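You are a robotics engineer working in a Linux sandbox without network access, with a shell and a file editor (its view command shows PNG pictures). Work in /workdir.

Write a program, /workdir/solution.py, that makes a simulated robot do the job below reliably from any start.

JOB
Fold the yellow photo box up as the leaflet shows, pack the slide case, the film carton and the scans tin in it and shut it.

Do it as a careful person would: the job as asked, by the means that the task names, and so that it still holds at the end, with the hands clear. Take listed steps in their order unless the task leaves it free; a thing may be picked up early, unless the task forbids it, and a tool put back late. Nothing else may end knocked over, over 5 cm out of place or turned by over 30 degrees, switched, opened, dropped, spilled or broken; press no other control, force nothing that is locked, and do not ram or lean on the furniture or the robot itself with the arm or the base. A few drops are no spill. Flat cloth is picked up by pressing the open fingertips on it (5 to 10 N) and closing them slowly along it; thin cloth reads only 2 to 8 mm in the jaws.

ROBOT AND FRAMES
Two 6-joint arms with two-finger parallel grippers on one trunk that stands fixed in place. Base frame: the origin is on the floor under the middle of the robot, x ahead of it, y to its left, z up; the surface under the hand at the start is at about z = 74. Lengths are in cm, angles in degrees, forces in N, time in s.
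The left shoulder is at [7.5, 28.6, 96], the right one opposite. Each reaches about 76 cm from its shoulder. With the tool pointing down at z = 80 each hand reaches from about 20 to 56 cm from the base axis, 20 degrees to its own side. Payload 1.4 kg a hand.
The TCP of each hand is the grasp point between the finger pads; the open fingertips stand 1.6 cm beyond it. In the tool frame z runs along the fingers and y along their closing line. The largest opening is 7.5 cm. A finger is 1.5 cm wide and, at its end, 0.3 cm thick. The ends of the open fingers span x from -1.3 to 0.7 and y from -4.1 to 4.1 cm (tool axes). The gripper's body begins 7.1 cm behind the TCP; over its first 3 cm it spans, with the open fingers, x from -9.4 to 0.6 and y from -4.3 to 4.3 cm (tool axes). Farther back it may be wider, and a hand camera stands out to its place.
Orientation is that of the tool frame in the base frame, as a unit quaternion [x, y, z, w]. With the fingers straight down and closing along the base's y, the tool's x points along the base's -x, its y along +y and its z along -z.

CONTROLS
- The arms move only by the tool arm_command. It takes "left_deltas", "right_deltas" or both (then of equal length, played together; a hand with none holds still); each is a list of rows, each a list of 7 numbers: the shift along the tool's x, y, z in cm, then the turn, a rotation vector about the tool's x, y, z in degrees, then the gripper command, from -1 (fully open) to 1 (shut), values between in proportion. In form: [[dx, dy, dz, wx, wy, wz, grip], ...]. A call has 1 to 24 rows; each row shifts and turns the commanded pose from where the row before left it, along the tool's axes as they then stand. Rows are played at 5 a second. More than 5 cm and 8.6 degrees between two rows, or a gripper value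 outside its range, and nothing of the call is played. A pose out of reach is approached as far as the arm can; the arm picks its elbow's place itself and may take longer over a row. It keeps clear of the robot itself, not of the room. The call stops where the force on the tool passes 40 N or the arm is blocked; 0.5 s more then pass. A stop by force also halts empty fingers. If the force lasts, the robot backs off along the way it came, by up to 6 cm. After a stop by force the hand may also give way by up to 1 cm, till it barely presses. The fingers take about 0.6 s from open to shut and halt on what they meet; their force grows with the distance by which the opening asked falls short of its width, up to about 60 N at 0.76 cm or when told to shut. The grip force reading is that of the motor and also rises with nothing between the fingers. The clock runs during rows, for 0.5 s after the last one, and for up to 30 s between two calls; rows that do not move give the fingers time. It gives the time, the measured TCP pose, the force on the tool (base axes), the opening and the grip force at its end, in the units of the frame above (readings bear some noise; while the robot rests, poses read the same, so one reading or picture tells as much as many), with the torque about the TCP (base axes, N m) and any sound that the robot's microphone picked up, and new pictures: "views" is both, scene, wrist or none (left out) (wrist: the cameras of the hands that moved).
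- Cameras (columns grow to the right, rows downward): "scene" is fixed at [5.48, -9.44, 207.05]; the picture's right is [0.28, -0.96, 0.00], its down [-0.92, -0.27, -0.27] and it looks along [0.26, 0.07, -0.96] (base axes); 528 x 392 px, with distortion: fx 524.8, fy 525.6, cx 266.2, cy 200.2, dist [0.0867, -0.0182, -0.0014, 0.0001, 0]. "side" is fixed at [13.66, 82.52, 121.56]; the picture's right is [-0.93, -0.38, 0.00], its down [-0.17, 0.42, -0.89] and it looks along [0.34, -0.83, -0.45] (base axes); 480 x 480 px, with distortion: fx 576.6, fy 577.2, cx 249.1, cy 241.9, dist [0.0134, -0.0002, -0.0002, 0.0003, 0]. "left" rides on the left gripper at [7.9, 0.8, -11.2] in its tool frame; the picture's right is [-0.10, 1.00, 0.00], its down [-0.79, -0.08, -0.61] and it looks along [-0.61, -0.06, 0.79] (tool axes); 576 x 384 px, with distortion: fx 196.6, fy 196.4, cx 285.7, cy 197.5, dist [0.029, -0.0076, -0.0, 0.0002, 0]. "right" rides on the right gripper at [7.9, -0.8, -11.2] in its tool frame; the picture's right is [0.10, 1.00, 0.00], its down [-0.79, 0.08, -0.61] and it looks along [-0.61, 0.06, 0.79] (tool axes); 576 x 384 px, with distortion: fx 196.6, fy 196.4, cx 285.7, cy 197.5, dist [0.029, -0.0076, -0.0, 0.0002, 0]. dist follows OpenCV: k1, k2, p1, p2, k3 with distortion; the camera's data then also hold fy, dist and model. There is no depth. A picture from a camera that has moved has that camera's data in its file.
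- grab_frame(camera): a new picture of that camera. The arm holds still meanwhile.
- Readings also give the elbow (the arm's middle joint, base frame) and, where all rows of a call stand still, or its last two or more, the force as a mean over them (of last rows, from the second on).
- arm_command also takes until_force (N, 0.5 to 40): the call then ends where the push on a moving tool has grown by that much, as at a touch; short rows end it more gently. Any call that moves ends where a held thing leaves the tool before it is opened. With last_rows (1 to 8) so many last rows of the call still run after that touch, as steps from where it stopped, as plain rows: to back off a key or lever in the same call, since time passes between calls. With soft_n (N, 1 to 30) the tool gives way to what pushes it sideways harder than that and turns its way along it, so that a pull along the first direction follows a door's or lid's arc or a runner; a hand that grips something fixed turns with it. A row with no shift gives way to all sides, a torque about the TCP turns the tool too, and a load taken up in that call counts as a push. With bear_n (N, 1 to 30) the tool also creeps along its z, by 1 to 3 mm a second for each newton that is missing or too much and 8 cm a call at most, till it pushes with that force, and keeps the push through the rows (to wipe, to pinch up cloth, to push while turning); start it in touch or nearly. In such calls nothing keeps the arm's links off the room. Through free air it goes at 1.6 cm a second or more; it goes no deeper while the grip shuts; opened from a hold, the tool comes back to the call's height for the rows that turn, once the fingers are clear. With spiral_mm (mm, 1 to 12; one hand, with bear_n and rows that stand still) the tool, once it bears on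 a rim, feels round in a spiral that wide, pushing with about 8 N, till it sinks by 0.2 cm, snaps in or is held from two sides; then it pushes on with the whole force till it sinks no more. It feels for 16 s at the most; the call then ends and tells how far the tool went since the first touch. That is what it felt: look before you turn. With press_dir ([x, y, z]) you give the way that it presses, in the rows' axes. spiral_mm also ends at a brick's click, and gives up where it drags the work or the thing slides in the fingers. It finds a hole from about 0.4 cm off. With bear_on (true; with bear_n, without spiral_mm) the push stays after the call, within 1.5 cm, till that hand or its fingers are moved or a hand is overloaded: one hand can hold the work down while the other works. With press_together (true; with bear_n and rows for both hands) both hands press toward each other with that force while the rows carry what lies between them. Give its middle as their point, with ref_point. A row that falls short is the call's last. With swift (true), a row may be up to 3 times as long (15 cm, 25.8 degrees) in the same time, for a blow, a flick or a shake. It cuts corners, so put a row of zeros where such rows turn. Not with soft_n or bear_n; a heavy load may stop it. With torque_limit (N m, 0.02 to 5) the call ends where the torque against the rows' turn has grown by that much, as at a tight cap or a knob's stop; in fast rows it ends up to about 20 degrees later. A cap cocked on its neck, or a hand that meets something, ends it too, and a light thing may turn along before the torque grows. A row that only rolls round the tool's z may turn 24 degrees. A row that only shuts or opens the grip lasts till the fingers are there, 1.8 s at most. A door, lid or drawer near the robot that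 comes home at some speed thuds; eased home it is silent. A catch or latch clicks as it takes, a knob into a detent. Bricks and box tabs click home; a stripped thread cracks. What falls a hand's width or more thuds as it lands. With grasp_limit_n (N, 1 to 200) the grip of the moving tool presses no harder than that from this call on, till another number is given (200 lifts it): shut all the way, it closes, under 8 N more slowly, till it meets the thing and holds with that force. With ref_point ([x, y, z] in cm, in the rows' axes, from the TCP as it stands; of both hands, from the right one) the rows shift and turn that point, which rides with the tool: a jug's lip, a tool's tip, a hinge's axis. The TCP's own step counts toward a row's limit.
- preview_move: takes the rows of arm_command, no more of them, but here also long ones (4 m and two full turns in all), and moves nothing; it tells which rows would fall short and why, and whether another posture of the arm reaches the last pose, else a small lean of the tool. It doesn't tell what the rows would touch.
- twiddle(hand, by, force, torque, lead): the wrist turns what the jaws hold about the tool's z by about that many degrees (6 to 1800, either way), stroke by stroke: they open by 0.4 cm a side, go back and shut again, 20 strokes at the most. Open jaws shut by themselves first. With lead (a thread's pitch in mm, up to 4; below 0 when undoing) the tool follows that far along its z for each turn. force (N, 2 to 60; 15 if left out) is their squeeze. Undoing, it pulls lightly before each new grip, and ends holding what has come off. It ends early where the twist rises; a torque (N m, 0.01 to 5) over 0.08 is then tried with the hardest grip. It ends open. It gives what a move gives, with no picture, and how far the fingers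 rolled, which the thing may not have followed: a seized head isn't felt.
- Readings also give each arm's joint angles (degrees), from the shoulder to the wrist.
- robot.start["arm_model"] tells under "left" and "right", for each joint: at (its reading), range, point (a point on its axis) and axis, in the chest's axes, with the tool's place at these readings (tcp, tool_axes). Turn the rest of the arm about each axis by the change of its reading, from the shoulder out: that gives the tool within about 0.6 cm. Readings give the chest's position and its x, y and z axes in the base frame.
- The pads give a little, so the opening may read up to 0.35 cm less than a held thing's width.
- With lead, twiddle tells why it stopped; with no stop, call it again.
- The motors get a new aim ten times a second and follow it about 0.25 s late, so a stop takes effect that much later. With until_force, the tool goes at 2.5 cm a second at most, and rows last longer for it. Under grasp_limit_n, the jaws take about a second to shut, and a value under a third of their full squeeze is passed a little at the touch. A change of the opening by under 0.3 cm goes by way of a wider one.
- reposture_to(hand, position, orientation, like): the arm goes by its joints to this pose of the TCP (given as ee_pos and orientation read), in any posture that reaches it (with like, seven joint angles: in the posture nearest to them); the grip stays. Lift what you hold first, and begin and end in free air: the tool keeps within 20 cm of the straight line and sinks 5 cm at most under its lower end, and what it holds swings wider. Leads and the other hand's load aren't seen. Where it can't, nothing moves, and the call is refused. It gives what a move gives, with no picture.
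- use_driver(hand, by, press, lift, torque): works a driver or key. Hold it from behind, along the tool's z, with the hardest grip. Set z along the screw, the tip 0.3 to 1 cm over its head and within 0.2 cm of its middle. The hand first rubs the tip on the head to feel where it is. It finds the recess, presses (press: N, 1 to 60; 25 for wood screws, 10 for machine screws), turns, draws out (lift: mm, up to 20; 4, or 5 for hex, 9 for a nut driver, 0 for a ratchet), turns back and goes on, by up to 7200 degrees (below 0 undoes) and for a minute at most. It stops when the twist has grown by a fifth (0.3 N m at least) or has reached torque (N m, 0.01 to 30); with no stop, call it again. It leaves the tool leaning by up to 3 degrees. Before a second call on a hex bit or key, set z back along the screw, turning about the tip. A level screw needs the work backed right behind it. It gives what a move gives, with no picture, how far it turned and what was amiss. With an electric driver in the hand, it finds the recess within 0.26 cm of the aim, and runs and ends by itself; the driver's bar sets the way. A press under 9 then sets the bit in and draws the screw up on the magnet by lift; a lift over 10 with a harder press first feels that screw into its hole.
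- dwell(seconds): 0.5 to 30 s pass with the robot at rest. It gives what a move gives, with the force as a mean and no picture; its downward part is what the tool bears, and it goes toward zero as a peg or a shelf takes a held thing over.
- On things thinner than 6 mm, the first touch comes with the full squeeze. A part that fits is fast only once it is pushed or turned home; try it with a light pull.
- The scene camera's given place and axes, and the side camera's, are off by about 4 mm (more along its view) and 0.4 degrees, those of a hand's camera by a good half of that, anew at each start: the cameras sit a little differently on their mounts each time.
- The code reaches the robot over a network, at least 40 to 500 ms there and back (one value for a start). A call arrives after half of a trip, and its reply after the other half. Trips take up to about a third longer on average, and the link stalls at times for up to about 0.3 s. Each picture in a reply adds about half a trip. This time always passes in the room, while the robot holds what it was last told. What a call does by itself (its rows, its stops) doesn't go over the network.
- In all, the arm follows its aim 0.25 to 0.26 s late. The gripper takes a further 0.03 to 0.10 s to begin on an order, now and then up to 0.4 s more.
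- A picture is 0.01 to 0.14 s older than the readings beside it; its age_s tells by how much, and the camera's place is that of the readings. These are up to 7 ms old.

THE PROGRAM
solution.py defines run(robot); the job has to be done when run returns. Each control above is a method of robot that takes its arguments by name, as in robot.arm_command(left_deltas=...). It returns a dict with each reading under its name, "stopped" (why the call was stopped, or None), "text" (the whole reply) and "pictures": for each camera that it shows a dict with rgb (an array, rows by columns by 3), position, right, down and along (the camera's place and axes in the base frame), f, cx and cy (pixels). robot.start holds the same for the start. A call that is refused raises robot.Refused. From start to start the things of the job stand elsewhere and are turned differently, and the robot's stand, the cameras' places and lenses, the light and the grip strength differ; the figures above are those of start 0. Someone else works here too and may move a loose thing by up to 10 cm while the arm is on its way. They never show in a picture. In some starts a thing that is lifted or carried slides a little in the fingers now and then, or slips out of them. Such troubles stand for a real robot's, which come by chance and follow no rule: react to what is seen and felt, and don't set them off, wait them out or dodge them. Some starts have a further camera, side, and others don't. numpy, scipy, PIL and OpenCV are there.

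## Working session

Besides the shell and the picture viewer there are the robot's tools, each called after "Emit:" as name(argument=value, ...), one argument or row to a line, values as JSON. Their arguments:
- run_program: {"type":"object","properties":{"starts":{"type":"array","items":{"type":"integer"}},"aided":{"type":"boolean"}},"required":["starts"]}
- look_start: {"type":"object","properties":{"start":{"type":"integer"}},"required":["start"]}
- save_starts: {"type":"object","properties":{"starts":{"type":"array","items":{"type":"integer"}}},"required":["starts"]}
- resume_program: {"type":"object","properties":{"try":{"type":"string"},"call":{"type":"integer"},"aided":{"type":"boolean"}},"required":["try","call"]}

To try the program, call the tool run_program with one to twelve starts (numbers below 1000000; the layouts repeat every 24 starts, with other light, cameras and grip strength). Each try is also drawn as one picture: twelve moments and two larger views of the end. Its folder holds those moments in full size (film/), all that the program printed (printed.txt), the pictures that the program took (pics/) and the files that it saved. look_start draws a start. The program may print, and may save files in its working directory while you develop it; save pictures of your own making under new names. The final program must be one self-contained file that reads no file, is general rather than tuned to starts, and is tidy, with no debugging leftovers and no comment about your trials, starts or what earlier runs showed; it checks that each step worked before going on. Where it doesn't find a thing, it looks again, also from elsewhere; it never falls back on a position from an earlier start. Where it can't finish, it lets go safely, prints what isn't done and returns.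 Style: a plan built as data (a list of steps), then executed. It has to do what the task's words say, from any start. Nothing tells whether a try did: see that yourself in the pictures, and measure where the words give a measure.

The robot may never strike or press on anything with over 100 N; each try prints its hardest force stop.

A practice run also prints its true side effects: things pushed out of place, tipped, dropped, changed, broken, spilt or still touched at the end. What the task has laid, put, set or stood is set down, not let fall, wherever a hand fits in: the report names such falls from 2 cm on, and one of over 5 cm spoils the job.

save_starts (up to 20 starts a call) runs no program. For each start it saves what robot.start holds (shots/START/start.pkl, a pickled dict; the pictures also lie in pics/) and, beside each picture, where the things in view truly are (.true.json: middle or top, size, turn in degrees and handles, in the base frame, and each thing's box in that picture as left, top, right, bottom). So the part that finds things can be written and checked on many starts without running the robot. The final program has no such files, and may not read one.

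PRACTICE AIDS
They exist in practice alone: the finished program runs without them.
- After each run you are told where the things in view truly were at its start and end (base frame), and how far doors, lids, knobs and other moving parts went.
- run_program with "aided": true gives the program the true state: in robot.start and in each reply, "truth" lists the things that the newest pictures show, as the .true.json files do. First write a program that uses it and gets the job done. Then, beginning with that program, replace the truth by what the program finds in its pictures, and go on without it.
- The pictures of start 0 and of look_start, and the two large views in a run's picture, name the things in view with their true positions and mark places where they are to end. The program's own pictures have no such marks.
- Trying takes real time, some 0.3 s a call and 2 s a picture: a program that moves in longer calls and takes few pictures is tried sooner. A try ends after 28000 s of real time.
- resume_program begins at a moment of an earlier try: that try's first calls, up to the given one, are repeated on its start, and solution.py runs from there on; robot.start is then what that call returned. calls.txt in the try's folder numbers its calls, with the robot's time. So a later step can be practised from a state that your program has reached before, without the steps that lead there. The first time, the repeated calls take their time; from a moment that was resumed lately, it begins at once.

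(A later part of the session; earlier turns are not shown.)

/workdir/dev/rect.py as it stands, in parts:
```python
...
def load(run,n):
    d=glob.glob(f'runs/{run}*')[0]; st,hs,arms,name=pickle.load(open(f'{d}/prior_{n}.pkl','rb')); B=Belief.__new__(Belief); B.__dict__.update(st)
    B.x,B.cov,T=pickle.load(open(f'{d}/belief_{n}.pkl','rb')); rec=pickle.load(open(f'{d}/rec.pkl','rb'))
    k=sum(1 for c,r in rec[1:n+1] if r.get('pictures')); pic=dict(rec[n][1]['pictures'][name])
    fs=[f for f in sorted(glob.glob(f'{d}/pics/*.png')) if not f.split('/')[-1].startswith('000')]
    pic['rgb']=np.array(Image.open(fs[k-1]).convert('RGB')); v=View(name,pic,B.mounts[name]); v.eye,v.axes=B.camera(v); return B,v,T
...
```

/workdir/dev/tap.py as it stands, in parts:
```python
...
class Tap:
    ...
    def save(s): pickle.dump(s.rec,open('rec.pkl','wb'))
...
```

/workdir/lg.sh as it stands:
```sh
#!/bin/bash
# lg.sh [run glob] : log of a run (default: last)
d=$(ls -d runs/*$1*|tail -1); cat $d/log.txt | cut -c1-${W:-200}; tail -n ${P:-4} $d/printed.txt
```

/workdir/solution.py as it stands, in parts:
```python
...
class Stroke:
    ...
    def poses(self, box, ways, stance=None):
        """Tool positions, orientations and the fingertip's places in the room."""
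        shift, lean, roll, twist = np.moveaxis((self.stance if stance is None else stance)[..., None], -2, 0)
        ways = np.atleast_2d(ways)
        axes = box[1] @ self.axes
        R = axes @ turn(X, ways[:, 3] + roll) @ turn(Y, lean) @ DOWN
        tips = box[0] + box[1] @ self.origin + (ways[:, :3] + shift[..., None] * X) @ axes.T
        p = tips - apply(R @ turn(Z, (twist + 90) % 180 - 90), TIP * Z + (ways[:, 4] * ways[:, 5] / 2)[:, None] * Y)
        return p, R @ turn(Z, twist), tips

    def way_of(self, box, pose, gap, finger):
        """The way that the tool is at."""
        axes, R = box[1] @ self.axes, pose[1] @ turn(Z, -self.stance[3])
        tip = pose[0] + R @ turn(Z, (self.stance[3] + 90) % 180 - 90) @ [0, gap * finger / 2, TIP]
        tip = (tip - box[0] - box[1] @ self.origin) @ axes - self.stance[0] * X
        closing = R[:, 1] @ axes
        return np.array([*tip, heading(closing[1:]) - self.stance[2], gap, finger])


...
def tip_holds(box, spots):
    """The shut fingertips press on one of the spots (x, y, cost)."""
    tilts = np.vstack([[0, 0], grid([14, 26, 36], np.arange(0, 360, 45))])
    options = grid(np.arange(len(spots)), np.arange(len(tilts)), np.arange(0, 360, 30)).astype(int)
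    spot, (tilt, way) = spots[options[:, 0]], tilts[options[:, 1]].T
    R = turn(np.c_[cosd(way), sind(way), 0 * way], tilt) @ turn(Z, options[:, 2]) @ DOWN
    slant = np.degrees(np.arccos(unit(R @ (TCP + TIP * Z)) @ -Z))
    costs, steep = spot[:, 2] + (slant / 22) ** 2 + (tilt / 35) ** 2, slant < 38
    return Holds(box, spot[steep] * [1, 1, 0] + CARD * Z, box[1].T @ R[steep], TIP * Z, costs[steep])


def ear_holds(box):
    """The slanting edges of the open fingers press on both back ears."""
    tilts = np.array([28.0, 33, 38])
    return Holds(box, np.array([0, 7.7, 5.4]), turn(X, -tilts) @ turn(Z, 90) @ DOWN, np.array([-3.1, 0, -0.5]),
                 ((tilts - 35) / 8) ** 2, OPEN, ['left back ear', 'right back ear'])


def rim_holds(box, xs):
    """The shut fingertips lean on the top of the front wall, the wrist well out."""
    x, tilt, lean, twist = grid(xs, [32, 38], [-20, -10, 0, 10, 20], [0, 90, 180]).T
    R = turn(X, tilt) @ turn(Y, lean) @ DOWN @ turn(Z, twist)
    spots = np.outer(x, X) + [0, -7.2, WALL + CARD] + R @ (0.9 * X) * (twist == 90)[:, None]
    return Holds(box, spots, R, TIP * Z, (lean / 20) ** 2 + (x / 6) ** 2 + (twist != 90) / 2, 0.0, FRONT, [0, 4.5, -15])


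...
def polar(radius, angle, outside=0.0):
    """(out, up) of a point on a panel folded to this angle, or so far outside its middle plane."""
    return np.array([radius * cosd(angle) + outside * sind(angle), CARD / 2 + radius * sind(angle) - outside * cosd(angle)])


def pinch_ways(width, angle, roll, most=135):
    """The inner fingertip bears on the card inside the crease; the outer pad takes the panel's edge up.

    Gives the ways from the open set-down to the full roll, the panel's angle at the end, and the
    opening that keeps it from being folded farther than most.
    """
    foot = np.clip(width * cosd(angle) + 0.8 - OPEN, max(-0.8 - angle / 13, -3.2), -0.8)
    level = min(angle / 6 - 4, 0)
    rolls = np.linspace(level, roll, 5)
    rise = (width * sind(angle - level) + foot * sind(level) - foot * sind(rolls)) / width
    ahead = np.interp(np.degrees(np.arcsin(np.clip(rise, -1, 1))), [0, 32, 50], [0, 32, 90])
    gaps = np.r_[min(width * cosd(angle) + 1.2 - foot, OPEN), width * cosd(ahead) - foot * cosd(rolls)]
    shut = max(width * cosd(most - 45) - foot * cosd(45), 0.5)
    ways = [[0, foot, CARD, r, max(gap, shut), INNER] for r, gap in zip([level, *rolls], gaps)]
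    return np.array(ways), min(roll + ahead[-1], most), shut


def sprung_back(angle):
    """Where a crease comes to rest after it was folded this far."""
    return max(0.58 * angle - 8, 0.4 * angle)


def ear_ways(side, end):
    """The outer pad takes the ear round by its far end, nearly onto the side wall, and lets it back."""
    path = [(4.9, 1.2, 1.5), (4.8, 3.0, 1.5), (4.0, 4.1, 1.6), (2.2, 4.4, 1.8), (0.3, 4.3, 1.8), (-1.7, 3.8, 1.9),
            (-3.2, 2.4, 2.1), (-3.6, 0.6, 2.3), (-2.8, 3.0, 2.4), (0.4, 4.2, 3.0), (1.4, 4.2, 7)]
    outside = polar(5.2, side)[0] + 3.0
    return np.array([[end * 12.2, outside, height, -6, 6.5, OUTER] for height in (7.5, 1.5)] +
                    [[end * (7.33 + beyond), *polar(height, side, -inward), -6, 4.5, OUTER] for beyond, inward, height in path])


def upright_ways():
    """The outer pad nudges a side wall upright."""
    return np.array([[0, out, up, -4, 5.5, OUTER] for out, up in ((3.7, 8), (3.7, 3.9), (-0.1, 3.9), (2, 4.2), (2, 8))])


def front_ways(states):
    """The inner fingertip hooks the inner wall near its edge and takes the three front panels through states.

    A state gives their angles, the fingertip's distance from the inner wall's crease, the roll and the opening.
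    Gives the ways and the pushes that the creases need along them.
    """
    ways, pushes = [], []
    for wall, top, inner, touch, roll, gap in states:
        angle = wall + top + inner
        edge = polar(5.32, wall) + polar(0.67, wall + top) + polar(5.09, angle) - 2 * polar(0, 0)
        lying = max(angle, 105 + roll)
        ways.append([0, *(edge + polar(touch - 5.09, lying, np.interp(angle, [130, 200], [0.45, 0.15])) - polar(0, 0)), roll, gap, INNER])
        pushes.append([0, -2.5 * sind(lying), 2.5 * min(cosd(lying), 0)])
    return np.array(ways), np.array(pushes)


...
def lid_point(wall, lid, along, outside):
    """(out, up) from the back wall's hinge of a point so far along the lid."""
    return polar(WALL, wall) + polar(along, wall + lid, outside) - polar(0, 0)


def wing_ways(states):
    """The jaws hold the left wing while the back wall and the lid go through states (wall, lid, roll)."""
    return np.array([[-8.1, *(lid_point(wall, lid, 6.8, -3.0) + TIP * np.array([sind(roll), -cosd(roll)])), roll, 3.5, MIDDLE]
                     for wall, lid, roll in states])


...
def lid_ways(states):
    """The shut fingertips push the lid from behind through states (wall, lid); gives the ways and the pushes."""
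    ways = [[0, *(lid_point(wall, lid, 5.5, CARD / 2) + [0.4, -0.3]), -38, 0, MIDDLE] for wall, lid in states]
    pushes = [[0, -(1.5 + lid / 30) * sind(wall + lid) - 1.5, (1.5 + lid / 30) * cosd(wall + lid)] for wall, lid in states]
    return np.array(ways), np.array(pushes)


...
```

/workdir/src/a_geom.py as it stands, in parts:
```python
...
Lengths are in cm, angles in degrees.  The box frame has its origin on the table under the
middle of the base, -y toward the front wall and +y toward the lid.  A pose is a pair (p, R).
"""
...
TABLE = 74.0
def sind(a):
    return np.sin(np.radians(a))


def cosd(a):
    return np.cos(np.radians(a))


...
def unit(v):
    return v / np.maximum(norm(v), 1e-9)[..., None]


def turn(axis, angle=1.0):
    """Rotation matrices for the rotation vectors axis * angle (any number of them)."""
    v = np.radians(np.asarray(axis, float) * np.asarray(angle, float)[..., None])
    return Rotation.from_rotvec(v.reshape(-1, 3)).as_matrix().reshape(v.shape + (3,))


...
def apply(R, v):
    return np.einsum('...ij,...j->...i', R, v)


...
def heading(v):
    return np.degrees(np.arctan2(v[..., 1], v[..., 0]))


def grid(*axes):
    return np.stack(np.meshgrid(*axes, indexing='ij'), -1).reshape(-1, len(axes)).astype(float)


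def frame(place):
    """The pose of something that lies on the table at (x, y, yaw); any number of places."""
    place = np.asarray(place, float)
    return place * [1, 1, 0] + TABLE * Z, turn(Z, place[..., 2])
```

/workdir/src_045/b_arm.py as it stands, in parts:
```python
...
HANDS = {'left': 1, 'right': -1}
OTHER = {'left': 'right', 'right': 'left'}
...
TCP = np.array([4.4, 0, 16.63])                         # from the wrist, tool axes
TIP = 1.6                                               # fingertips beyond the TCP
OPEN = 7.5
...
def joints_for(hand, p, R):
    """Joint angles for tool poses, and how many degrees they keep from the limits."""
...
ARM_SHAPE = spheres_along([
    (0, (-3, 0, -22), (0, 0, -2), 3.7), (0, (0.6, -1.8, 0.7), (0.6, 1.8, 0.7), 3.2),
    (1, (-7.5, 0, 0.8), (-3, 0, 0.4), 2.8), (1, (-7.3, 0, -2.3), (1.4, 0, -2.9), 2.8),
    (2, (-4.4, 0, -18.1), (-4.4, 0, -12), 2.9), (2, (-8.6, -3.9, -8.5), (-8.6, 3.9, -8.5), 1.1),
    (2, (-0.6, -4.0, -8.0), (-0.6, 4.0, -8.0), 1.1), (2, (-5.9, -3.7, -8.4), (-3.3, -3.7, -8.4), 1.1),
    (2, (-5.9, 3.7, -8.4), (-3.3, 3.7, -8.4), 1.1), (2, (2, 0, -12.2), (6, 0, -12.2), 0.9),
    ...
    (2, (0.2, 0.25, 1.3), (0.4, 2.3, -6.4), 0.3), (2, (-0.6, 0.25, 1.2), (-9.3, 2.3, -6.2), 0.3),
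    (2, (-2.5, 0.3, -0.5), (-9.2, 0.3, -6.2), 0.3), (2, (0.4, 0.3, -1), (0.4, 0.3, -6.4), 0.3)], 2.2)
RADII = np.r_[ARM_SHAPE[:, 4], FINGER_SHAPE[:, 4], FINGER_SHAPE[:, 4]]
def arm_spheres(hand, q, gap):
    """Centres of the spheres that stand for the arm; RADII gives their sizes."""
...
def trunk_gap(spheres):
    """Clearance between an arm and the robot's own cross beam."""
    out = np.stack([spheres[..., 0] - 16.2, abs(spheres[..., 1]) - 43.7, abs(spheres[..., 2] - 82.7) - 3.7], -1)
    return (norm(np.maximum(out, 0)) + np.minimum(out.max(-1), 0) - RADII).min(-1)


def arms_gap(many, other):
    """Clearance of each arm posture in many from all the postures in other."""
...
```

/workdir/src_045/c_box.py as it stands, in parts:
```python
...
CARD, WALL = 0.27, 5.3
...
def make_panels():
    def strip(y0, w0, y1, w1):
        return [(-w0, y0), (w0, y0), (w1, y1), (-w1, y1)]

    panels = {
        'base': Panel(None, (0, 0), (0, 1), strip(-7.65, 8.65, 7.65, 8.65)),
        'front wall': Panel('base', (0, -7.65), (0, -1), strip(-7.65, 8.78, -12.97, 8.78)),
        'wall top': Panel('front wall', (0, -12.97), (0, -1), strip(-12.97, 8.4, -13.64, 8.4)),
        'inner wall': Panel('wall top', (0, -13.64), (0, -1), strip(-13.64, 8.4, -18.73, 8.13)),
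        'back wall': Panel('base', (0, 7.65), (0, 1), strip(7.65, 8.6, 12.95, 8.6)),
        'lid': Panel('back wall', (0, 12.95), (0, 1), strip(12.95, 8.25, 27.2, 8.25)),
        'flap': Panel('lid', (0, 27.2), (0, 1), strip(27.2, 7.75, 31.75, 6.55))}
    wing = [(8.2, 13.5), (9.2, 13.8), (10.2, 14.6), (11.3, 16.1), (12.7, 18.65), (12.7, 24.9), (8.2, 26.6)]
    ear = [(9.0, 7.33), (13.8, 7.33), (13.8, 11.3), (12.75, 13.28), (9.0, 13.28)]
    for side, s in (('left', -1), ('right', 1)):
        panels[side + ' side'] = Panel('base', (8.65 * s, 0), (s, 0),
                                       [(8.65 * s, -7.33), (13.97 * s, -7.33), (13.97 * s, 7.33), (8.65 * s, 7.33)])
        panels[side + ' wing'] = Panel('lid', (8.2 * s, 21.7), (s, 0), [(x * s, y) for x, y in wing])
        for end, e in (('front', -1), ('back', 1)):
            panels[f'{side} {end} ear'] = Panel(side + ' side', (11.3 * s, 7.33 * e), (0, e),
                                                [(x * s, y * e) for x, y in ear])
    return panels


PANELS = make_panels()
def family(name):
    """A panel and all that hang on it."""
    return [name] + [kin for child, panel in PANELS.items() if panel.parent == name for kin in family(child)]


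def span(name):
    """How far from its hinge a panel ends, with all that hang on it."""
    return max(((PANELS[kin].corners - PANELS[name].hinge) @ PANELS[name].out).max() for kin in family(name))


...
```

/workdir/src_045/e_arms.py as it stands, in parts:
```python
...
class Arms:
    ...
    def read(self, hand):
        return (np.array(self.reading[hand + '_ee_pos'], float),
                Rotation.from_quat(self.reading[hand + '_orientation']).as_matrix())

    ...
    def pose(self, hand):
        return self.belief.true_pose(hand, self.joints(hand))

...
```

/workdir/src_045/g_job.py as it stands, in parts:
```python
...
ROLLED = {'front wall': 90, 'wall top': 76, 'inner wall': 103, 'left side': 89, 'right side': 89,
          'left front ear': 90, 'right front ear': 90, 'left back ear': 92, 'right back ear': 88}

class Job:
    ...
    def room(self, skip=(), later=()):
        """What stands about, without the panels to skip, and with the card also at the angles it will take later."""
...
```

```bash
cd /workdir && cat > src/f_plan.py <<'E'
# ---------------------------------------------------------------- choosing how to stand the hands
DOWN = np.diag([-1.0, 1.0, -1.0])
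INNER, MIDDLE, OUTER = -1, 0, 1
LEANS = np.arange(-36, 37, 9)
PARK = {hand: joints_for(hand, np.array([25, 43.0 * s, 97]), DOWN)[0] for hand, s in HANDS.items()}


class Room:
    """What the arms have to keep clear of; slack lets them come that much nearer."""

    def __init__(self, points, slack=0.0):
        self.tree, self.slack = cKDTree(points), slack

    def gap(self, spheres):
        near = self.tree.query(spheres, distance_upper_bound=9)[0] + self.slack
        body = slice(0, len(ARM_SHAPE))
        above = (spheres[..., body, 2] - RADII[body] - TABLE).min(-1)
        return np.minimum(np.minimum((near - RADII).min(-1), above), np.minimum(trunk_gap(spheres) - 0.7, 5))


def strain(margin):
    """The cost of coming so near to a joint's limit."""
    return np.where(margin > 7, (np.maximum(16 - margin, 0) / 5) ** 2, np.inf)


def postures(hand, p, R, gaps, costs, room):
    """Of several ways through poses, those that the hand can take, the cheapest first: numbers, costs and spheres."""
    q, margin = joints_for(hand, p, R)
    cost = np.where((abs(np.diff(q, axis=1)) < 120).all((1, 2)), costs + strain(margin.min(1)), np.inf)
    fit = np.argsort(cost)[:min(np.isfinite(cost).sum(), 4000 // p.shape[1])]
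    if not len(fit):
        return fit, cost[fit], None
    spheres = arm_spheres(hand, q[fit], gaps)
    clear = room.gap(spheres).min(1)
    cost = cost[fit] + np.where(clear > 0.5, np.maximum(2 - clear, 0) ** 2, np.inf)
    order = np.argsort(cost)[:np.isfinite(cost).sum()]
    return fit[order], cost[order], spheres[order]


def choose(p, R, gaps, costs, room, holds=None, hands=HANDS):
    """Picks a hand and one of several ways through poses; holds gives the other hand's postures to hold the card.

    Gives (cost, hand, which way, the working arm's spheres, which hold).
    """
    best = (np.inf, None, None, None, None)
    for hand in hands:
        numbers, cost, spheres = postures(hand, p, R, gaps, costs, room)
        grips = None
        for k, i in enumerate(numbers[:14]):
            if cost[k] >= best[0]:
                break
            if holds is None:
                best = (cost[k], hand, i, spheres[k], None)
                break
            grips = grips or holds(OTHER[hand])
            way_in = joints_for(hand, p[i, 0] + 3 * Z, R[i, 0])[0] - np.outer([9, 20, 34], np.eye(6)[0])
            swept = np.vstack([spheres[k, ::-1 - len(gaps) // 9], arm_spheres(hand, way_in, gaps[0])])
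            for first in range(0, min(len(grips[0]), 900), 100):
                if cost[k] + grips[1][first] >= best[0]:
                    break
                part = slice(first, first + 100)
                clear = arms_gap(grips[2][part, 0], swept)
                total = cost[k] + grips[1][part] + np.where(clear > 3, np.maximum(5 - clear, 0) ** 2 / 2, np.inf)
                if total.min() < best[0]:
                    best = (total.min(), hand, i, spheres[k], grips[0][first + total.argmin()])
    return best


class Holds:
    """Tool poses (box frame) that keep the box in place, their costs, the opening, the panels touched and any slanting push."""

    def __init__(self, spots, R, contact, costs, gap=0.0, touched=(), push=None):
        self.p, self.R = spots - R @ contact, R
        self.costs, self.gap, self.touched, self.push = costs, gap, touched, push

    def poses(self, box, which=slice(None)):
        return box[0] + apply(box[1], self.p[which]), box[1] @ self.R[which]


FRONT = family('front wall') + ['left front ear', 'right front ear']


def tip_holds(spots):
    """The shut fingertips press on one of the spots (x, y, cost)."""
    tilts = np.vstack([[0, 0], grid([14, 26, 36], np.arange(0, 360, 45))])
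    options = grid(np.arange(len(spots)), np.arange(len(tilts)), np.arange(0, 360, 30)).astype(int)
    spot, (tilt, way) = spots[options[:, 0]], tilts[options[:, 1]].T
    R = turn(np.c_[cosd(way), sind(way), 0 * way], tilt) @ turn(Z, options[:, 2]) @ DOWN
    slant = np.degrees(np.arccos(unit(R @ (TCP + TIP * Z)) @ -Z))
    costs, steep = spot[:, 2] + (slant / 22) ** 2 + (tilt / 35) ** 2, slant < 38
    return Holds(spot[steep] * [1, 1, 0] + CARD * Z, R[steep], TIP * Z, costs[steep])


def ear_holds():
    """The slanting edges of the open fingers press on both back ears."""
    tilts = np.array([28.0, 33, 38])
    return Holds(np.array([0, 7.7, 5.4]), turn(X, -tilts) @ turn(Z, 90) @ DOWN, np.array([-3.1, 0, -0.5]),
                 ((tilts - 35) / 8) ** 2, OPEN, ['left back ear', 'right back ear'])


def rim_holds(xs):
    """The shut fingertips lean on the top of the front wall, the wrist well out."""
    x, tilt, lean, twist = grid(xs, [32, 38], [-20, -10, 0, 10, 20], [0, 90, 180]).T
    R = turn(X, tilt) @ turn(Y, lean) @ DOWN @ turn(Z, twist)
    spots = np.outer(x, X) + [0, -7.2, WALL + CARD] + R @ (0.9 * X) * (twist == 90)[:, None]
    return Holds(spots, R, TIP * Z, (lean / 20) ** 2 + (x / 6) ** 2 + (twist != 90) / 2, 0.0, FRONT, [0, 4.5, -15])


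class Stroke:
    """The work of one hand about a panel's hinge, while the other may take one of some holds.

    A way is (along, out, up, roll, gap, finger): the place of the inner or outer fingertip, or of
    the point between them, from the hinge; how far the wrist leans in over the hinge; the opening.
    A stance is (shift along the hinge, lean along it, extra roll, turn of the tool about its own z).
    Later lists angles that the card will take during the stroke.
    """

    def __init__(self, hinge, ways, stances, touched, holds=None, later=(), hands=HANDS):
        panel = PANELS[hinge]
        self.origin, self.axes = panel.hinge * [1, 1, 0], np.column_stack([panel.axis, panel.out, Z])
        self.ways, self.stances, self.touched = np.array(ways, float), stances, touched
        self.holds, self.later, self.hands = holds, later, hands
        self.costs = ((stances[:, :3] / [5, 22, 14]) ** 2).sum(1)
        self.hand = self.stance = None
        self.press = np.array([18.0, 21.0])

    def poses(self, box, ways, stance=None):
        """Tool positions, orientations and the fingertip's places in the room."""
        shift, lean, roll, twist = np.moveaxis((self.stance if stance is None else stance)[..., None], -2, 0)
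        ways = np.atleast_2d(ways)
        R = self.axes @ turn(X, ways[:, 3] + roll) @ turn(Y, lean) @ DOWN
        tips = self.origin + (ways[:, :3] + shift[..., None] * X) @ self.axes.T
        p = tips - apply(R @ turn(Z, (twist + 90) % 180 - 90), TIP * Z + (ways[:, 4] * ways[:, 5] / 2)[:, None] * Y)
        return box[0] + apply(box[1], p), box[1] @ (R @ turn(Z, twist)), box[0] + apply(box[1], tips)

    def way_of(self, box, pose, gap, finger):
        """The way that the tool is at."""
        axes, R = box[1] @ self.axes, pose[1] @ turn(Z, -self.stance[3])
        tip = pose[0] + R @ turn(Z, (self.stance[3] + 90) % 180 - 90) @ [0, gap * finger / 2, TIP]
        tip = (tip - box[0] - box[1] @ self.origin) @ axes - self.stance[0] * X
        closing = R[:, 1] @ axes
        return np.array([*tip, heading(closing[1:]) - self.stance[2], gap, finger])

    def feet(self):
        """The points of the box frame that need the table under them."""
        low = self.ways[(self.ways[:, 2] < 0.5) & (self.ways[:, 3] < 5)]
        outer = low[:, :3] + np.outer(low[:, 4] + 0.7, Y)
        return np.vstack([0.85 * PANELS['base'].corners, 12 * Y, self.origin + outer @ self.axes.T])

    def rough_costs(self, places):
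        """How hard the stroke is with the box at each of many places, by the joints' limits alone."""
        box, plain = frame(places[:, None, None]), self.stances[:, 0] == 0
        p, R, _ = self.poses(box, self.ways[np.unique(np.linspace(0, len(self.ways) - 1, 4).round().astype(int))], self.stances[plain])
        best = np.full(len(places), np.inf)
        for hand in self.hands:
            cost = (strain(joints_for(hand, p, R)[1].min(2)) + self.costs[plain]).min(1)
            if self.holds and self.holds.touched:
                margin = joints_for(OTHER[hand], *self.holds.poses(box))[1][:, 0]
                cost += (strain(margin) + self.holds.costs).min(1)
            best = np.minimum(best, cost)
        return best


# ---------------------------------------------------------------- the ways of the fingers
def polar(radius, angle, outside=0.0):
    """(out, up) of a point on a panel folded to this angle, or so far outside its middle plane."""
    return np.array([radius * cosd(angle) + outside * sind(angle), CARD / 2 + radius * sind(angle) - outside * cosd(angle)])


def pinch_ways(width, angle, roll, most=135):
    """The inner fingertip bears on the card inside the crease; the outer pad takes the panel's edge up.

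    Gives the ways from the open set-down to the full roll, the panel's angle at the end, and the
    opening that keeps it from being folded farther than most.
    """
    foot = np.clip(width * cosd(angle) + 0.8 - OPEN, max(-0.8 - angle / 13, -3.2), -0.8)
    level = min(angle / 6 - 4, 0)
    rolls = np.linspace(level, roll, 5)
    rise = (width * sind(angle - level) + foot * sind(level) - foot * sind(rolls)) / width
    ahead = np.interp(np.degrees(np.arcsin(np.clip(rise, -1, 1))), [0, 32, 50], [0, 32, 90])
    gaps = np.r_[min(width * cosd(angle) + 1.2 - foot, OPEN), width * cosd(ahead) - foot * cosd(rolls)]
    shut = max(width * cosd(most - 45) - foot * cosd(45), 0.5)
    ways = [[0, foot, CARD, r, max(gap, shut), INNER] for r, gap in zip([level, *rolls], gaps)]
    return np.array(ways), min(roll + ahead[-1], most), shut


def sprung_back(angle):
    """Where a crease comes to rest after it was folded this far."""
    return max(0.58 * angle - 8, 0.4 * angle)


def fold_stroke(name, enough):
    first, last = pinch_ways(span(name), 0, 45 if enough > 20 else 32)[0], pinch_ways(span(name), min(enough, 50), 45 if enough > 20 else 32)[0]
    ways = np.vstack([first[0] + [0, 0, 7, 0, 0, 0], first[[0, 3, 5]], last[[0, 3, 5]]])
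    return Stroke(name, ways, grid([-1.5, 0, 1.5], LEANS, [0], [0, 180]), family(name))


def tuck_stroke(name, upright=82):
    """The outer pad takes the ear round by its far end, nearly onto the side wall, and lets it back."""
    side = PANELS[name].parent
    end = PANELS[name].out @ PANELS[side].axis
    path = [(4.9, 1.2, 1.5), (4.8, 3.0, 1.5), (4.0, 4.1, 1.6), (2.2, 4.4, 1.8), (0.3, 4.3, 1.8), (-1.7, 3.8, 1.9),
            (-3.2, 2.4, 2.1), (-3.6, 0.6, 2.3), (-2.8, 3.0, 2.4), (0.4, 4.2, 3.0), (1.4, 4.2, 7)]
    ways = ([[end * 12.2, polar(5.2, upright)[0] + 3.0, height, -6, 6.5, OUTER] for height in (7.5, 1.5)] +
            [[end * (7.33 + beyond), *polar(height, upright, -inward), -6, 4.5, OUTER] for beyond, inward, height in path])
    spots = np.c_[grid([-4.5, 0, 4.5], [2, 5, 10]), np.tile([0, 0, 0.8], 3)] * [1, -PANELS[name].out[1], 1]
    return Stroke(side, ways, grid([0], [-14, 0, 14], [-6, 0], 90 - 90 * end + np.arange(-30, 31, 15)), [name, side], tip_holds(spots))


def nudge_stroke(side):
    """The outer pad nudges a side wall upright."""
    ways = [[0, out, up, -4, 5.5, OUTER] for out, up in ((3.7, 8), (3.7, 3.9), (-0.1, 3.9), (2, 4.2), (2, 8))]
    spots = np.c_[grid([-4.5, 0, 4.5], [-4, 0, 4, 10]), np.tile([0, 0, 0, 0.5], 3)]
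    return Stroke(side, ways, grid([-3, 0, 3], LEANS, [-8, 0], [0, 180]), family(side), tip_holds(spots))


def front_ways(states):
    """The inner fingertip hooks the inner wall near its edge and takes the three front panels through states.

    A state gives their angles, the fingertip's distance from the inner wall's crease, the roll and the opening.
    Gives the ways and the pushes that the creases need along them.
    """
    ways, pushes = [], []
    for wall, top, inner, touch, roll, gap in states:
        angle = wall + top + inner
        edge = polar(5.32, wall) + polar(0.67, wall + top) + polar(5.09, angle) - 2 * polar(0, 0)
        lying = max(angle, 105 + roll)
        ways.append([0, *(edge + polar(touch - 5.09, lying, np.interp(angle, [130, 200], [0.45, 0.15])) - polar(0, 0)), roll, gap, INNER])
        pushes.append([0, -2.5 * sind(lying), 2.5 * min(cosd(lying), 0)])
    return np.array(ways), np.array(pushes)


RAISING = [(0, 1, 21, 3.6, -42, 0), (2, 5, 32, 3.6, -42, 0), (8, 9, 40, 3.6, -42, 0), (21, 11, 43, 3.6, -42, 0),
           (45, 11, 44, 3.6, -40, 0), (68, 11, 44, 3.6, -35, 0), (82, 12, 46, 3.6, -30, 0)]
ROLLING = [(48, 2, 24, 3.4, -35, 6), (68, 9, 38, 3.5, -32, 6), (86, 12, 46, 3.6, -26, 6), (90, 17, 66, 3.6, -17, 6),
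           (90, 22, 92, 3.6, -8, 5.4)]
DRAGGING = np.array([[0, out, up, roll, gap, INNER]
                     for out, up, roll, gap in ((-3.5, 4.2, -5, 4.2), (-3.5, 3.0, 0, 3.7), (-3.1, 2.05, 0, 3.2), (-2.3, 1.2, 0, 2.4))])
FRONT_STANCES = grid([-1.5, 0, 1.5], LEANS, [-8, 0, 8], [0, 180])


def raise_stroke():
    before = [[0, 13.0, height, -42, 0, INNER] for height in (6, 0.8)]
    spots = np.c_[grid([-4.5, 0, 4.5], [0, 4]), [0.4, 0.6, 0, 0.2, 0.4, 0.6]]
    return Stroke('front wall', np.vstack([before, front_ways(RAISING)[0]]), FRONT_STANCES, family('front wall'), tip_holds(spots))


def roll_stroke():
    ways = front_ways(ROLLING)[0]
    before = ways[0] + [[0, 2.5, 3, 0, 0, 0], [0, 2, 0, 0, 0, 0]]
    return Stroke('front wall', np.vstack([before, ways, DRAGGING[0]]), FRONT_STANCES, FRONT, ear_holds())


def lock_stroke():
    return Stroke('front wall', [[0, -0.5, up, 0, 0, MIDDLE] for up in (8, 6.4, 5.6)], grid([0], [-9, 0, 9], [-8, 0], [0, 180]), PANELS)


def lid_point(wall, lid, along, outside):
    """(out, up) from the back wall's hinge of a point so far along the lid."""
    return polar(WALL, wall) + polar(along, wall + lid, outside) - polar(0, 0)


LIFTING = [(0, 0, -33), (22, 1, -10), (44, 2, 12), (64, 3, 27), (80, 5, 30), (93, 6, 31)]


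def lift_stroke():
    """The jaws hold the left wing while the back wall and the lid go through states (wall, lid, roll)."""
    ways = np.array([[-7.9, *(lid_point(wall, lid, 6.8, -3.0) + TIP * np.array([sind(roll), -cosd(roll)])), roll, 3.5, MIDDLE]
                     for wall, lid, roll in LIFTING])
    later = [{'back wall': wall, 'lid': lid} for wall, lid, _ in LIFTING[3:]]
    return Stroke('back wall', np.vstack([ways[0] + [0, 3.5, 5.5, 0, 0, 0], ways]), grid([0], [0], [-6, 0, 6], [87]),
                  family('back wall'), rim_holds([-4, 0, 4]), later)


def lid_ways(states):
    """The shut fingertips push the lid from behind through states (wall, lid); gives the ways and the pushes."""
    ways = [[0, *(lid_point(wall, lid, 5.5, CARD / 2) + [0.4, -0.3]), -38, 0, MIDDLE] for wall, lid in states]
    pushes = [[0, -(1.5 + lid / 30) * sind(wall + lid) - 1.5 * (lid < 45), (1.5 + lid / 30) * cosd(wall + lid)] for wall, lid in states]
    return np.array(ways), np.array(pushes)


SHUTTING = [(50, 5), (70, 15), (88, 27), (90, 40), (90, 50), (90, 60)]


def shut_stroke(wall=37, lid=0):
    edge = lid_point(wall, lid, 14.25, 0)
    behind = [[0, *(edge + polar(along, 52, 3)), -38, 0, MIDDLE] for along in (4, -6)]
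    later = [{'back wall': wall, 'lid': lid} for wall, lid in SHUTTING[2:]]
    return Stroke('back wall', np.vstack([behind, lid_ways([*SHUTTING[::3], (90, 66), (90, 90)])[0]]),
                  grid([-1.5, 0, 1.5], [-16, -8, 0, 8, 16], [-5, 0, 5], [270]), family('back wall'), rim_holds([0]), later)


def pack_stroke():
    """The right hand reaches down into each quarter of the box."""
    ways = [[x, y - 7.65, up, 0, 5, MIDDLE] for x, y, up in ((-3.3, -2.5, 1), (3.3, 2.5, 1), (3.3, 2.5, 8))]
    return Stroke('back wall', ways, grid([0], [-10, 0, 10], [-10, 0, 10], [0, 90, 180, 270]), PANELS, hands=['right'])


E
sed -i 's/(2, (0.4, 0.3, -1), (0.4, 0.3, -6.4), 0.3)\], 2.2)/(2, (0.4, 0.3, -1), (0.4, 0.3, -6.4), 0.3)], 1.4)/' src/b_arm.py
cat > dev/maps.py <<'E'
import sys,time,glob,pickle; sys.path[:0]=['dev','.']
for f in sorted(glob.glob('src/[a-f]_*.py')): exec(open(f).read())
from PIL import Image,ImageDraw
S={'LS':fold_stroke('left side',79),'RS':fold_stroke('right side',79),'IW':fold_stroke('inner wall',14),'LBE':tuck_stroke('left back ear'),'RBE':tuck_stroke('right back ear'),'LFE':tuck_stroke('left front ear'),'RFE':tuck_stroke('right front ear'),'RAISE':raise_stroke(),'ROLL':roll_stroke(),'LW':fold_stroke('left wing',88),'RW':fold_stroke('right wing',88),'FLAP':fold_stroke('flap',45),'BACK':lift_stroke(),'PACK':pack_stroke(),'SHUT':shut_stroke()}
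xs,ys,yaws=np.arange(26,53,2),np.arange(-22,27,3),np.arange(-45,61,15)
if __name__=='__main__':
    P=grid(xs,ys,yaws); im=Image.new('RGB',(40+len(S)*108,14+len(yaws)*90)); d=ImageDraw.Draw(im)
    for k,(n,s) in enumerate(S.items()):
        t=time.time(); c=s.rough_costs(P).reshape(len(xs),len(ys),len(yaws)); print(n,'%.1fs'%(time.time()-t),end=' ')
        d.text((40+k*108,0),n)
        for j,yaw in enumerate(yaws):
            m=c[::-1,::-1,j]; col=np.where(np.isfinite(m)[...,None],np.stack([np.clip(m/5,0,1)*255,255-np.clip(m/5,0,1)*160,0*m],-1),50); col=np.nan_to_num(col).astype(np.uint8); col[7,7]=(0,0,255)
            im.paste(Image.fromarray(col).resize((len(ys)*6,len(xs)*6),Image.NEAREST),(40+k*108,14+j*90)); d.text((2,50+j*90),str(yaw))
    im.save('v/a.png')
E
python3 dev/maps.py 2>&1 | tail -3
```

```text
/workdir/dev/maps.py:12: RuntimeWarning: invalid value encountered in multiply
  m=c[::-1,::-1,j]; col=np.where(np.isfinite(m)[...,None],np.stack([np.clip(m/5,0,1)*255,255-np.clip(m/5,0,1)*160,0*m],-1),50); col=np.nan_to_num(col).astype(np.uint8); col[7,7]=(0,0,255)
LS 0.2s RS 0.1s IW 0.1s LBE 0.3s RBE 0.2s LFE 0.2s RFE 0.2s RAISE 0.5s ROLL 0.4s LW 0.1s RW 0.1s FLAP 0.1s BACK 0.2s PACK 0.1s SHUT 0.1s 
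```

View /workdir/v/a.png

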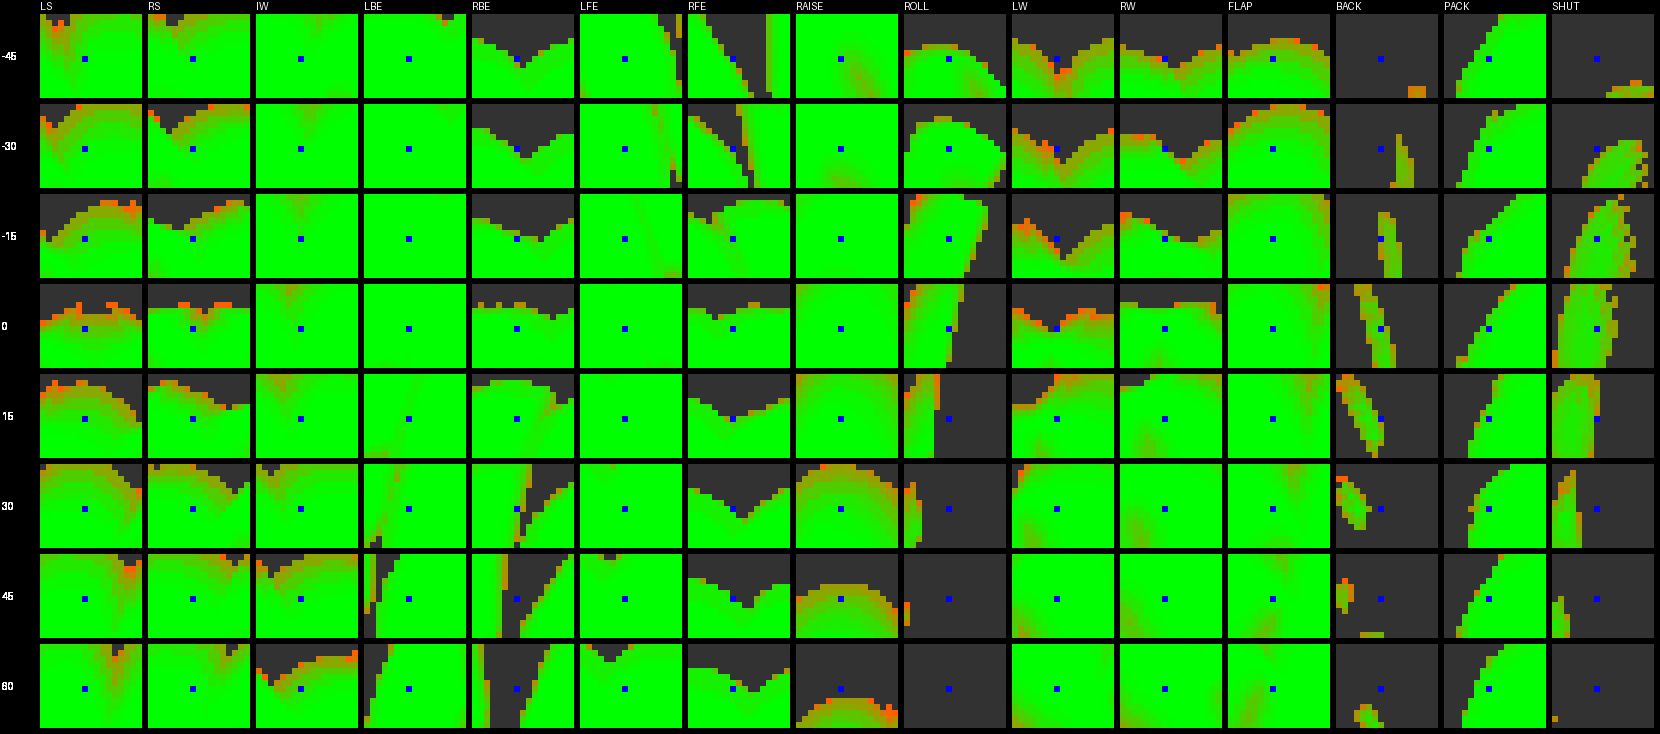

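```bash
cd /workdir && python3 - <<'E'
import pickle
rec=pickle.load(open('runs/044_start21/rec.pkl','rb'))
for i,(c,r) in enumerate(rec):
    if r.get('heard'): print(i,c[0],repr(r['heard']))
print(rec[5][1].keys())
print({str(r.get('stopped')) for c,r in rec})
E
./lg.sh 044 | grep -v -E "^[0-9]+ [lr] a.*g[0-9.]+ $" | sed -n 1,75p | cut -c1-170
```

```text
31 arm_command 'click, click'
dict_keys(['stopped', 'text', 'taken', 'truth', 'pictures'])
{'stopped in row 12 (left hand): the force on the tool passed its limit at 45 N (the readings are from after the stop); the commanded pose is now the measured one', 'None'}
== roll_front t= 344.6
184 l [4.94 9.82 8.51] F[1.1 -0.3 -1.1] g0.0 44N LS=82 RS=88 LFE=90 RFE=95 LBE=95 RBE=86 FW=45 WT=1 IW=23 B=38.1,5.9,-1
186 l [4.58 9.97 8.60] F[3.0 -1.1 -1.4] g7.5 
188 look left moved [0.1 0.1 0.3] play [-0.1 -0.0 -0.0 -0.0 0.1 -0.2] 159 LS:82>84(82) LFE:90>93(90) RFE:95>92(95) 
189 l [-0.02 3.85 7.29] F[0.0 -0.9 1.8] g7.5 
190 l [0.00 3.84 5.27] F[-0.0 0.8 1.8] g7.5 LS=85 LBE=96 FW=44
191 l [-0.05 2.34 4.85] F[-3.9 1.8 15.4] g7.5 LS=92 RS=92 LBE=115 RBE=110 B=37.9,5.9,-1
193 r a0.1 I[8.1 10.7] O[13.0 7.3] r-34 F[2.7 -0.8 0.6] g6.0 LBE=116 RBE=112 B=38.0,5.9,-1
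194 look right moved [-0.0 -0.0 0.1] play [-0.0 0.0 0.2 0.2 -0.0 -0.1] 300 LS:82>82(92) LBE:95>95(116) RS:88>88(92) RBE:86>86(112) 
  plan 0.1/0.1s right [  0.   0.   0. 180.] [-0.0 2.2 4.8]
197 r a-0.1 I[-3.4 4.9] O[2.0 4.2] r-8 F[1.7 2.3 4.8] g5.4 LBE=117 RBE=114 FW=90 WT=54 IW=56
198 r a-0.2 I[-3.3 4.2] O[0.9 3.8] r-4 F[2.4 1.5 4.1] g4.2 LFE=92 WT=60 IW=60
199 l [0.25 2.64 11.08] F[0.4 0.6 -0.9] g7.5 LS=88 RS=88 LFE=91 LBE=95 RBE=86 WT=61
200 r a-0.1 I[-3.4 3.1] O[0.3 3.1] r0 F[3.0 4.2 4.9] g3.7 LS=87 LFE=94 RFE=94 FW=91 WT=69 IW=65
201 r a0.0 I[-2.9 2.2] O[0.2 2.2] r1 F[1.0 1.8 5.3] g3.2 LS=88 LFE=93 RFE=93 FW=90 WT=78 IW=71
202 r a0.1 I[-2.1 1.0] O[0.3 1.1] r0 F[1.0 0.5 3.5] g2.4 3N LS=89 RS=89 LFE=90 RFE=90 FW=89 WT=88 IW=76 B=37.9,6.0,-1
203 r a-0.1 I[-1.0 1.5] O[-0.1 1.6] r2 F[0.0 -0.4 0.5] g0.9 36N LS=88 RS=88 LBE=94 FW=90 WT=70 IW=110 BW=1 B=38.2,6.4,0,z74.4,t1
204 r a-0.3 I[-1.1 1.6] O[-0.1 1.7] r8 F[3.4 5.3 12.1] g1.0 39N WT=75 IW=105 BW=3 B=38.4,6.5,0,z74.5,t3
205 r a-0.3 I[-0.1 0.7] O[2.2 1.2] r13 F[2.1 1.7 -0.2] g2.3 RS=89 WT=74 BW=0 B=38.3,5.2,-1
206 r a-0.2 I[-1.0 0.6] O[4.9 2.2] r15 F[-4.4 -0.9 5.4] g6.0 RBE=85 B=38.2,5.4,-1
208 look right moved [0.2 -0.5 -0.1] play [-0.0 0.0 -0.0 -0.2 -0.0 0.0] 334 
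== lock_front t= 384.0
211 l a-0.1 I[-0.3 8.2] O[-0.3 8.2] r1 F[4.0 -3.7 -0.1] g0.0 12N 
212 look left moved [0.1 -0.2 -0.0] play [-0.0 0.1 0.1 0.1 -0.0 0.0] 242 RS:89>91(89) 
  plan 0.0/0.0s left [  0.   0.   0. 180.] None
213 l a-0.0 I[-0.4 6.4] O[-0.4 6.4] r0 F[1.6 -1.3 0.8] g0.0 12N 
214 l a0.0 I[-0.3 5.9] O[-0.3 5.9] r0 F[-1.6 0.6 15.8] g0.0 12N !heard: click, click LS=89 WT=81 IW=98
215 l a0.0 I[-0.4 5.8] O[-0.4 5.8] r0 F[1.9 -2.4 19.8] g0.0 12N WT=82 IW=97
216 l a0.1 I[-0.5 5.6] O[-0.5 5.6] r0 F[-1.3 1.0 24.2] g0.0 12N WT=89 IW=90
217 l a-0.1 I[-0.6 7.8] O[-0.6 7.8] r-0 F[-0.2 0.8 -0.9] g0.0 12N WT=90 IW=89
== fold left wing 88 155 t= 399.1
220 look left moved [0.0 0.0 -0.1] play [-0.0 -0.0 -0.0 0.0 0.0 0.0] 214 
  plan 3.5/0.0s left [-1.5 18.   0.   0. ] None
223 l a0.3 I[0.2 0.4] O[4.9 0.3] r-2 F[2.9 1.4 26.4] g4.7 12N B=38.1,5.5,0
224 l a0.4 I[0.3 0.6] O[4.0 2.5] r27 F[-2.0 1.7 17.7] g4.2 14N LW=31
225 l a-0.1 I[0.3 2.6] O[7.8 2.5] r-0 F[0.5 -0.3 0.1] g7.5 LW=8
226 look left moved [-0.1 0.1 0.2] play [0.0 -0.0 -0.0 0.0 -0.0 0.0] 142 LW:15>4(8) 
229 l a0.2 I[-0.7 0.4] O[4.8 0.3] r-1 F[1.6 3.3 20.8] g5.5 13N B=38.0,5.4,0
230 l a0.5 I[-0.2 0.6] O[2.6 3.5] r46 F[-2.4 3.5 15.0] g4.0 13N LW=57 B=38.1,5.4,0
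231 l a-0.0 I[-0.2 2.6] O[7.3 2.6] r-0 F[0.0 -0.6 -0.6] g7.5 LW=27 B=38.1,5.5,0
232 look left moved [0.0 -0.0 -0.1] play [-0.0 0.0 -0.0 0.0 0.1 0.0] 143 LW:32>28(27) 
234 l a-0.1 I[-2.8 0.7] O[4.7 0.7] r-0 F[3.3 1.0 7.6] g7.5 B=38.2,5.3,0
235 l a0.2 I[-1.5 0.5] O[3.9 0.6] r2 F[0.4 1.5 16.6] g5.4 7N LW=31
236 l a0.3 I[-1.4 0.4] O[-0.5 1.3] r45 F[-0.9 -4.6 24.4] g1.2 LW=127
237 l a-0.0 I[-1.2 2.5] O[6.3 2.5] r-0 F[0.3 -1.0 -0.7] g7.5 LW=65
238 look left moved [0.0 -0.2 0.1] play [-0.0 0.0 -0.0 0.0 0.1 0.0] 138 LW:70>68(65) 
240 l a-0.0 I[-3.4 0.6] O[2.9 0.6] r-0 F[3.5 1.7 10.0] g6.3 B=38.2,5.2,0
241 l a0.3 I[-3.2 0.4] O[0.4 0.5] r1 F[0.5 0.1 18.6] g3.6 LW=88
242 l a0.2 I[-3.5 0.4] O[-2.8 1.1] r44 F[0.1 2.4 23.3] g1.0 27N LW=161
243 l a0.2 I[-3.5 0.4] O[-2.8 1.1] r44 F[0.8 1.1 23.6] g0.9 27N 
244 l a-0.1 I[-3.4 2.5] O[4.1 2.5] r-0 F[-0.1 -1.5 -0.5] g7.5 LW=96
245 look left moved [-0.0 -0.2 0.0] play [0.0 0.0 -0.0 0.1 0.0 0.0] 199 LW:70>92(96) 
== fold right wing 88 155 t= 461.5
249 look left moved [0.0 -0.1 0.1] play [-0.0 0.1 0.0 0.0 0.0 -0.1] 146 
  plan 0.0/0.1s left [  0.   0.   0. 180.] None
252 l a0.1 I[0.1 0.4] O[4.7 0.2] r-3 F[-0.2 -1.8 15.2] g4.5 9N 
253 l a-0.1 I[0.1 0.4] O[2.5 1.6] r26 F[0.6 -0.1 12.2] g2.7 RW=8 B=38.2,5.3,0
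255 look left moved [0.1 -0.1 0.1] play [-0.0 0.0 -0.0 -0.0 0.0 -0.0] 95 RW:15>6(8) 
260 l a-0.2 I[-0.9 0.3] O[4.6 0.1] r-2 F[-0.5 1.8 21.1] g5.5 13N B=38.3,5.3,0
261 l a-0.4 I[-1.5 -0.1] O[1.8 3.0] r43 F[1.0 4.3 19.0] g4.6 6N RW=57 B=38.2,5.3,0
262 l a0.0 I[-1.5 2.5] O[6.0 2.5] r0 F[0.1 -3.1 0.1] g7.5 RW=28
263 look left moved [-0.1 0.0 0.2] play [0.0 -0.0 0.1 -0.1 -0.0 0.0] 109 RW:33>29(28) 
267 l a-0.1 I[-2.5 0.4] O[4.2 0.5] r1 F[-1.0 1.1 18.0] g6.7 6N RW=30
268 l a0.0 I[-1.9 1.2] O[0.2 3.2] r43 F[-3.0 -3.3 5.1] g2.9 !stopped in row 12 (left hand): the force on the tool passed its limit at 45 N (the readings are from after th
269 l a-0.2 I[-3.3 1.3] O[4.1 0.8] r-4 F[0.1 -3.3 0.8] g7.5 FLAP=1 RW=56 B=37.5,5.0,2
270 look left moved [-0.8 -0.2 2.0] play [0.0 0.0 0.0 -0.1 -0.1 0.0] 102 RW:70>59(56) 
271 l a0.1 I[-3.3 0.6] O[3.6 0.4] r-2 F[-0.6 5.1 8.8] g6.9 B=37.3,4.7,3
273 l a-0.0 I[-3.8 -0.2] O[0.2 -0.3] r-1 F[-3.4 1.3 37.1] g4.0 RW=72
274 l a0.0 I[-4.6 -0.1] O[-3.8 0.6] r42 F[0.1 7.7 17.2] g1.0 19N RW=154 B=36.9,4.7,3
275 l a-0.1 I[-4.6 -0.1] O[-3.8 0.6] r42 F[0.3 1.9 17.5] g1.0 12N B=36.9,4.7,4
276 l a0.0 I[-6.0 1.6] O[1.5 1.0] r-5 F[-0.6 -2.5 0.9] g7.5 RW=92 B=36.9,4.7,3
277 look left moved [-0.7 -0.3 1.1] play [0.0 0.0 0.1 -0.1 -0.0 0.0] 162 RW:70>98(92) 
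== fold flap 45 108 t= 527.2
282 look left moved [0.2 -0.0 -0.1] play [-0.1 0.0 0.0 0.0 0.1 -0.1] 349 
  plan 0.6/0.0s left [-1.5 -9.   0.   0. ] None
```

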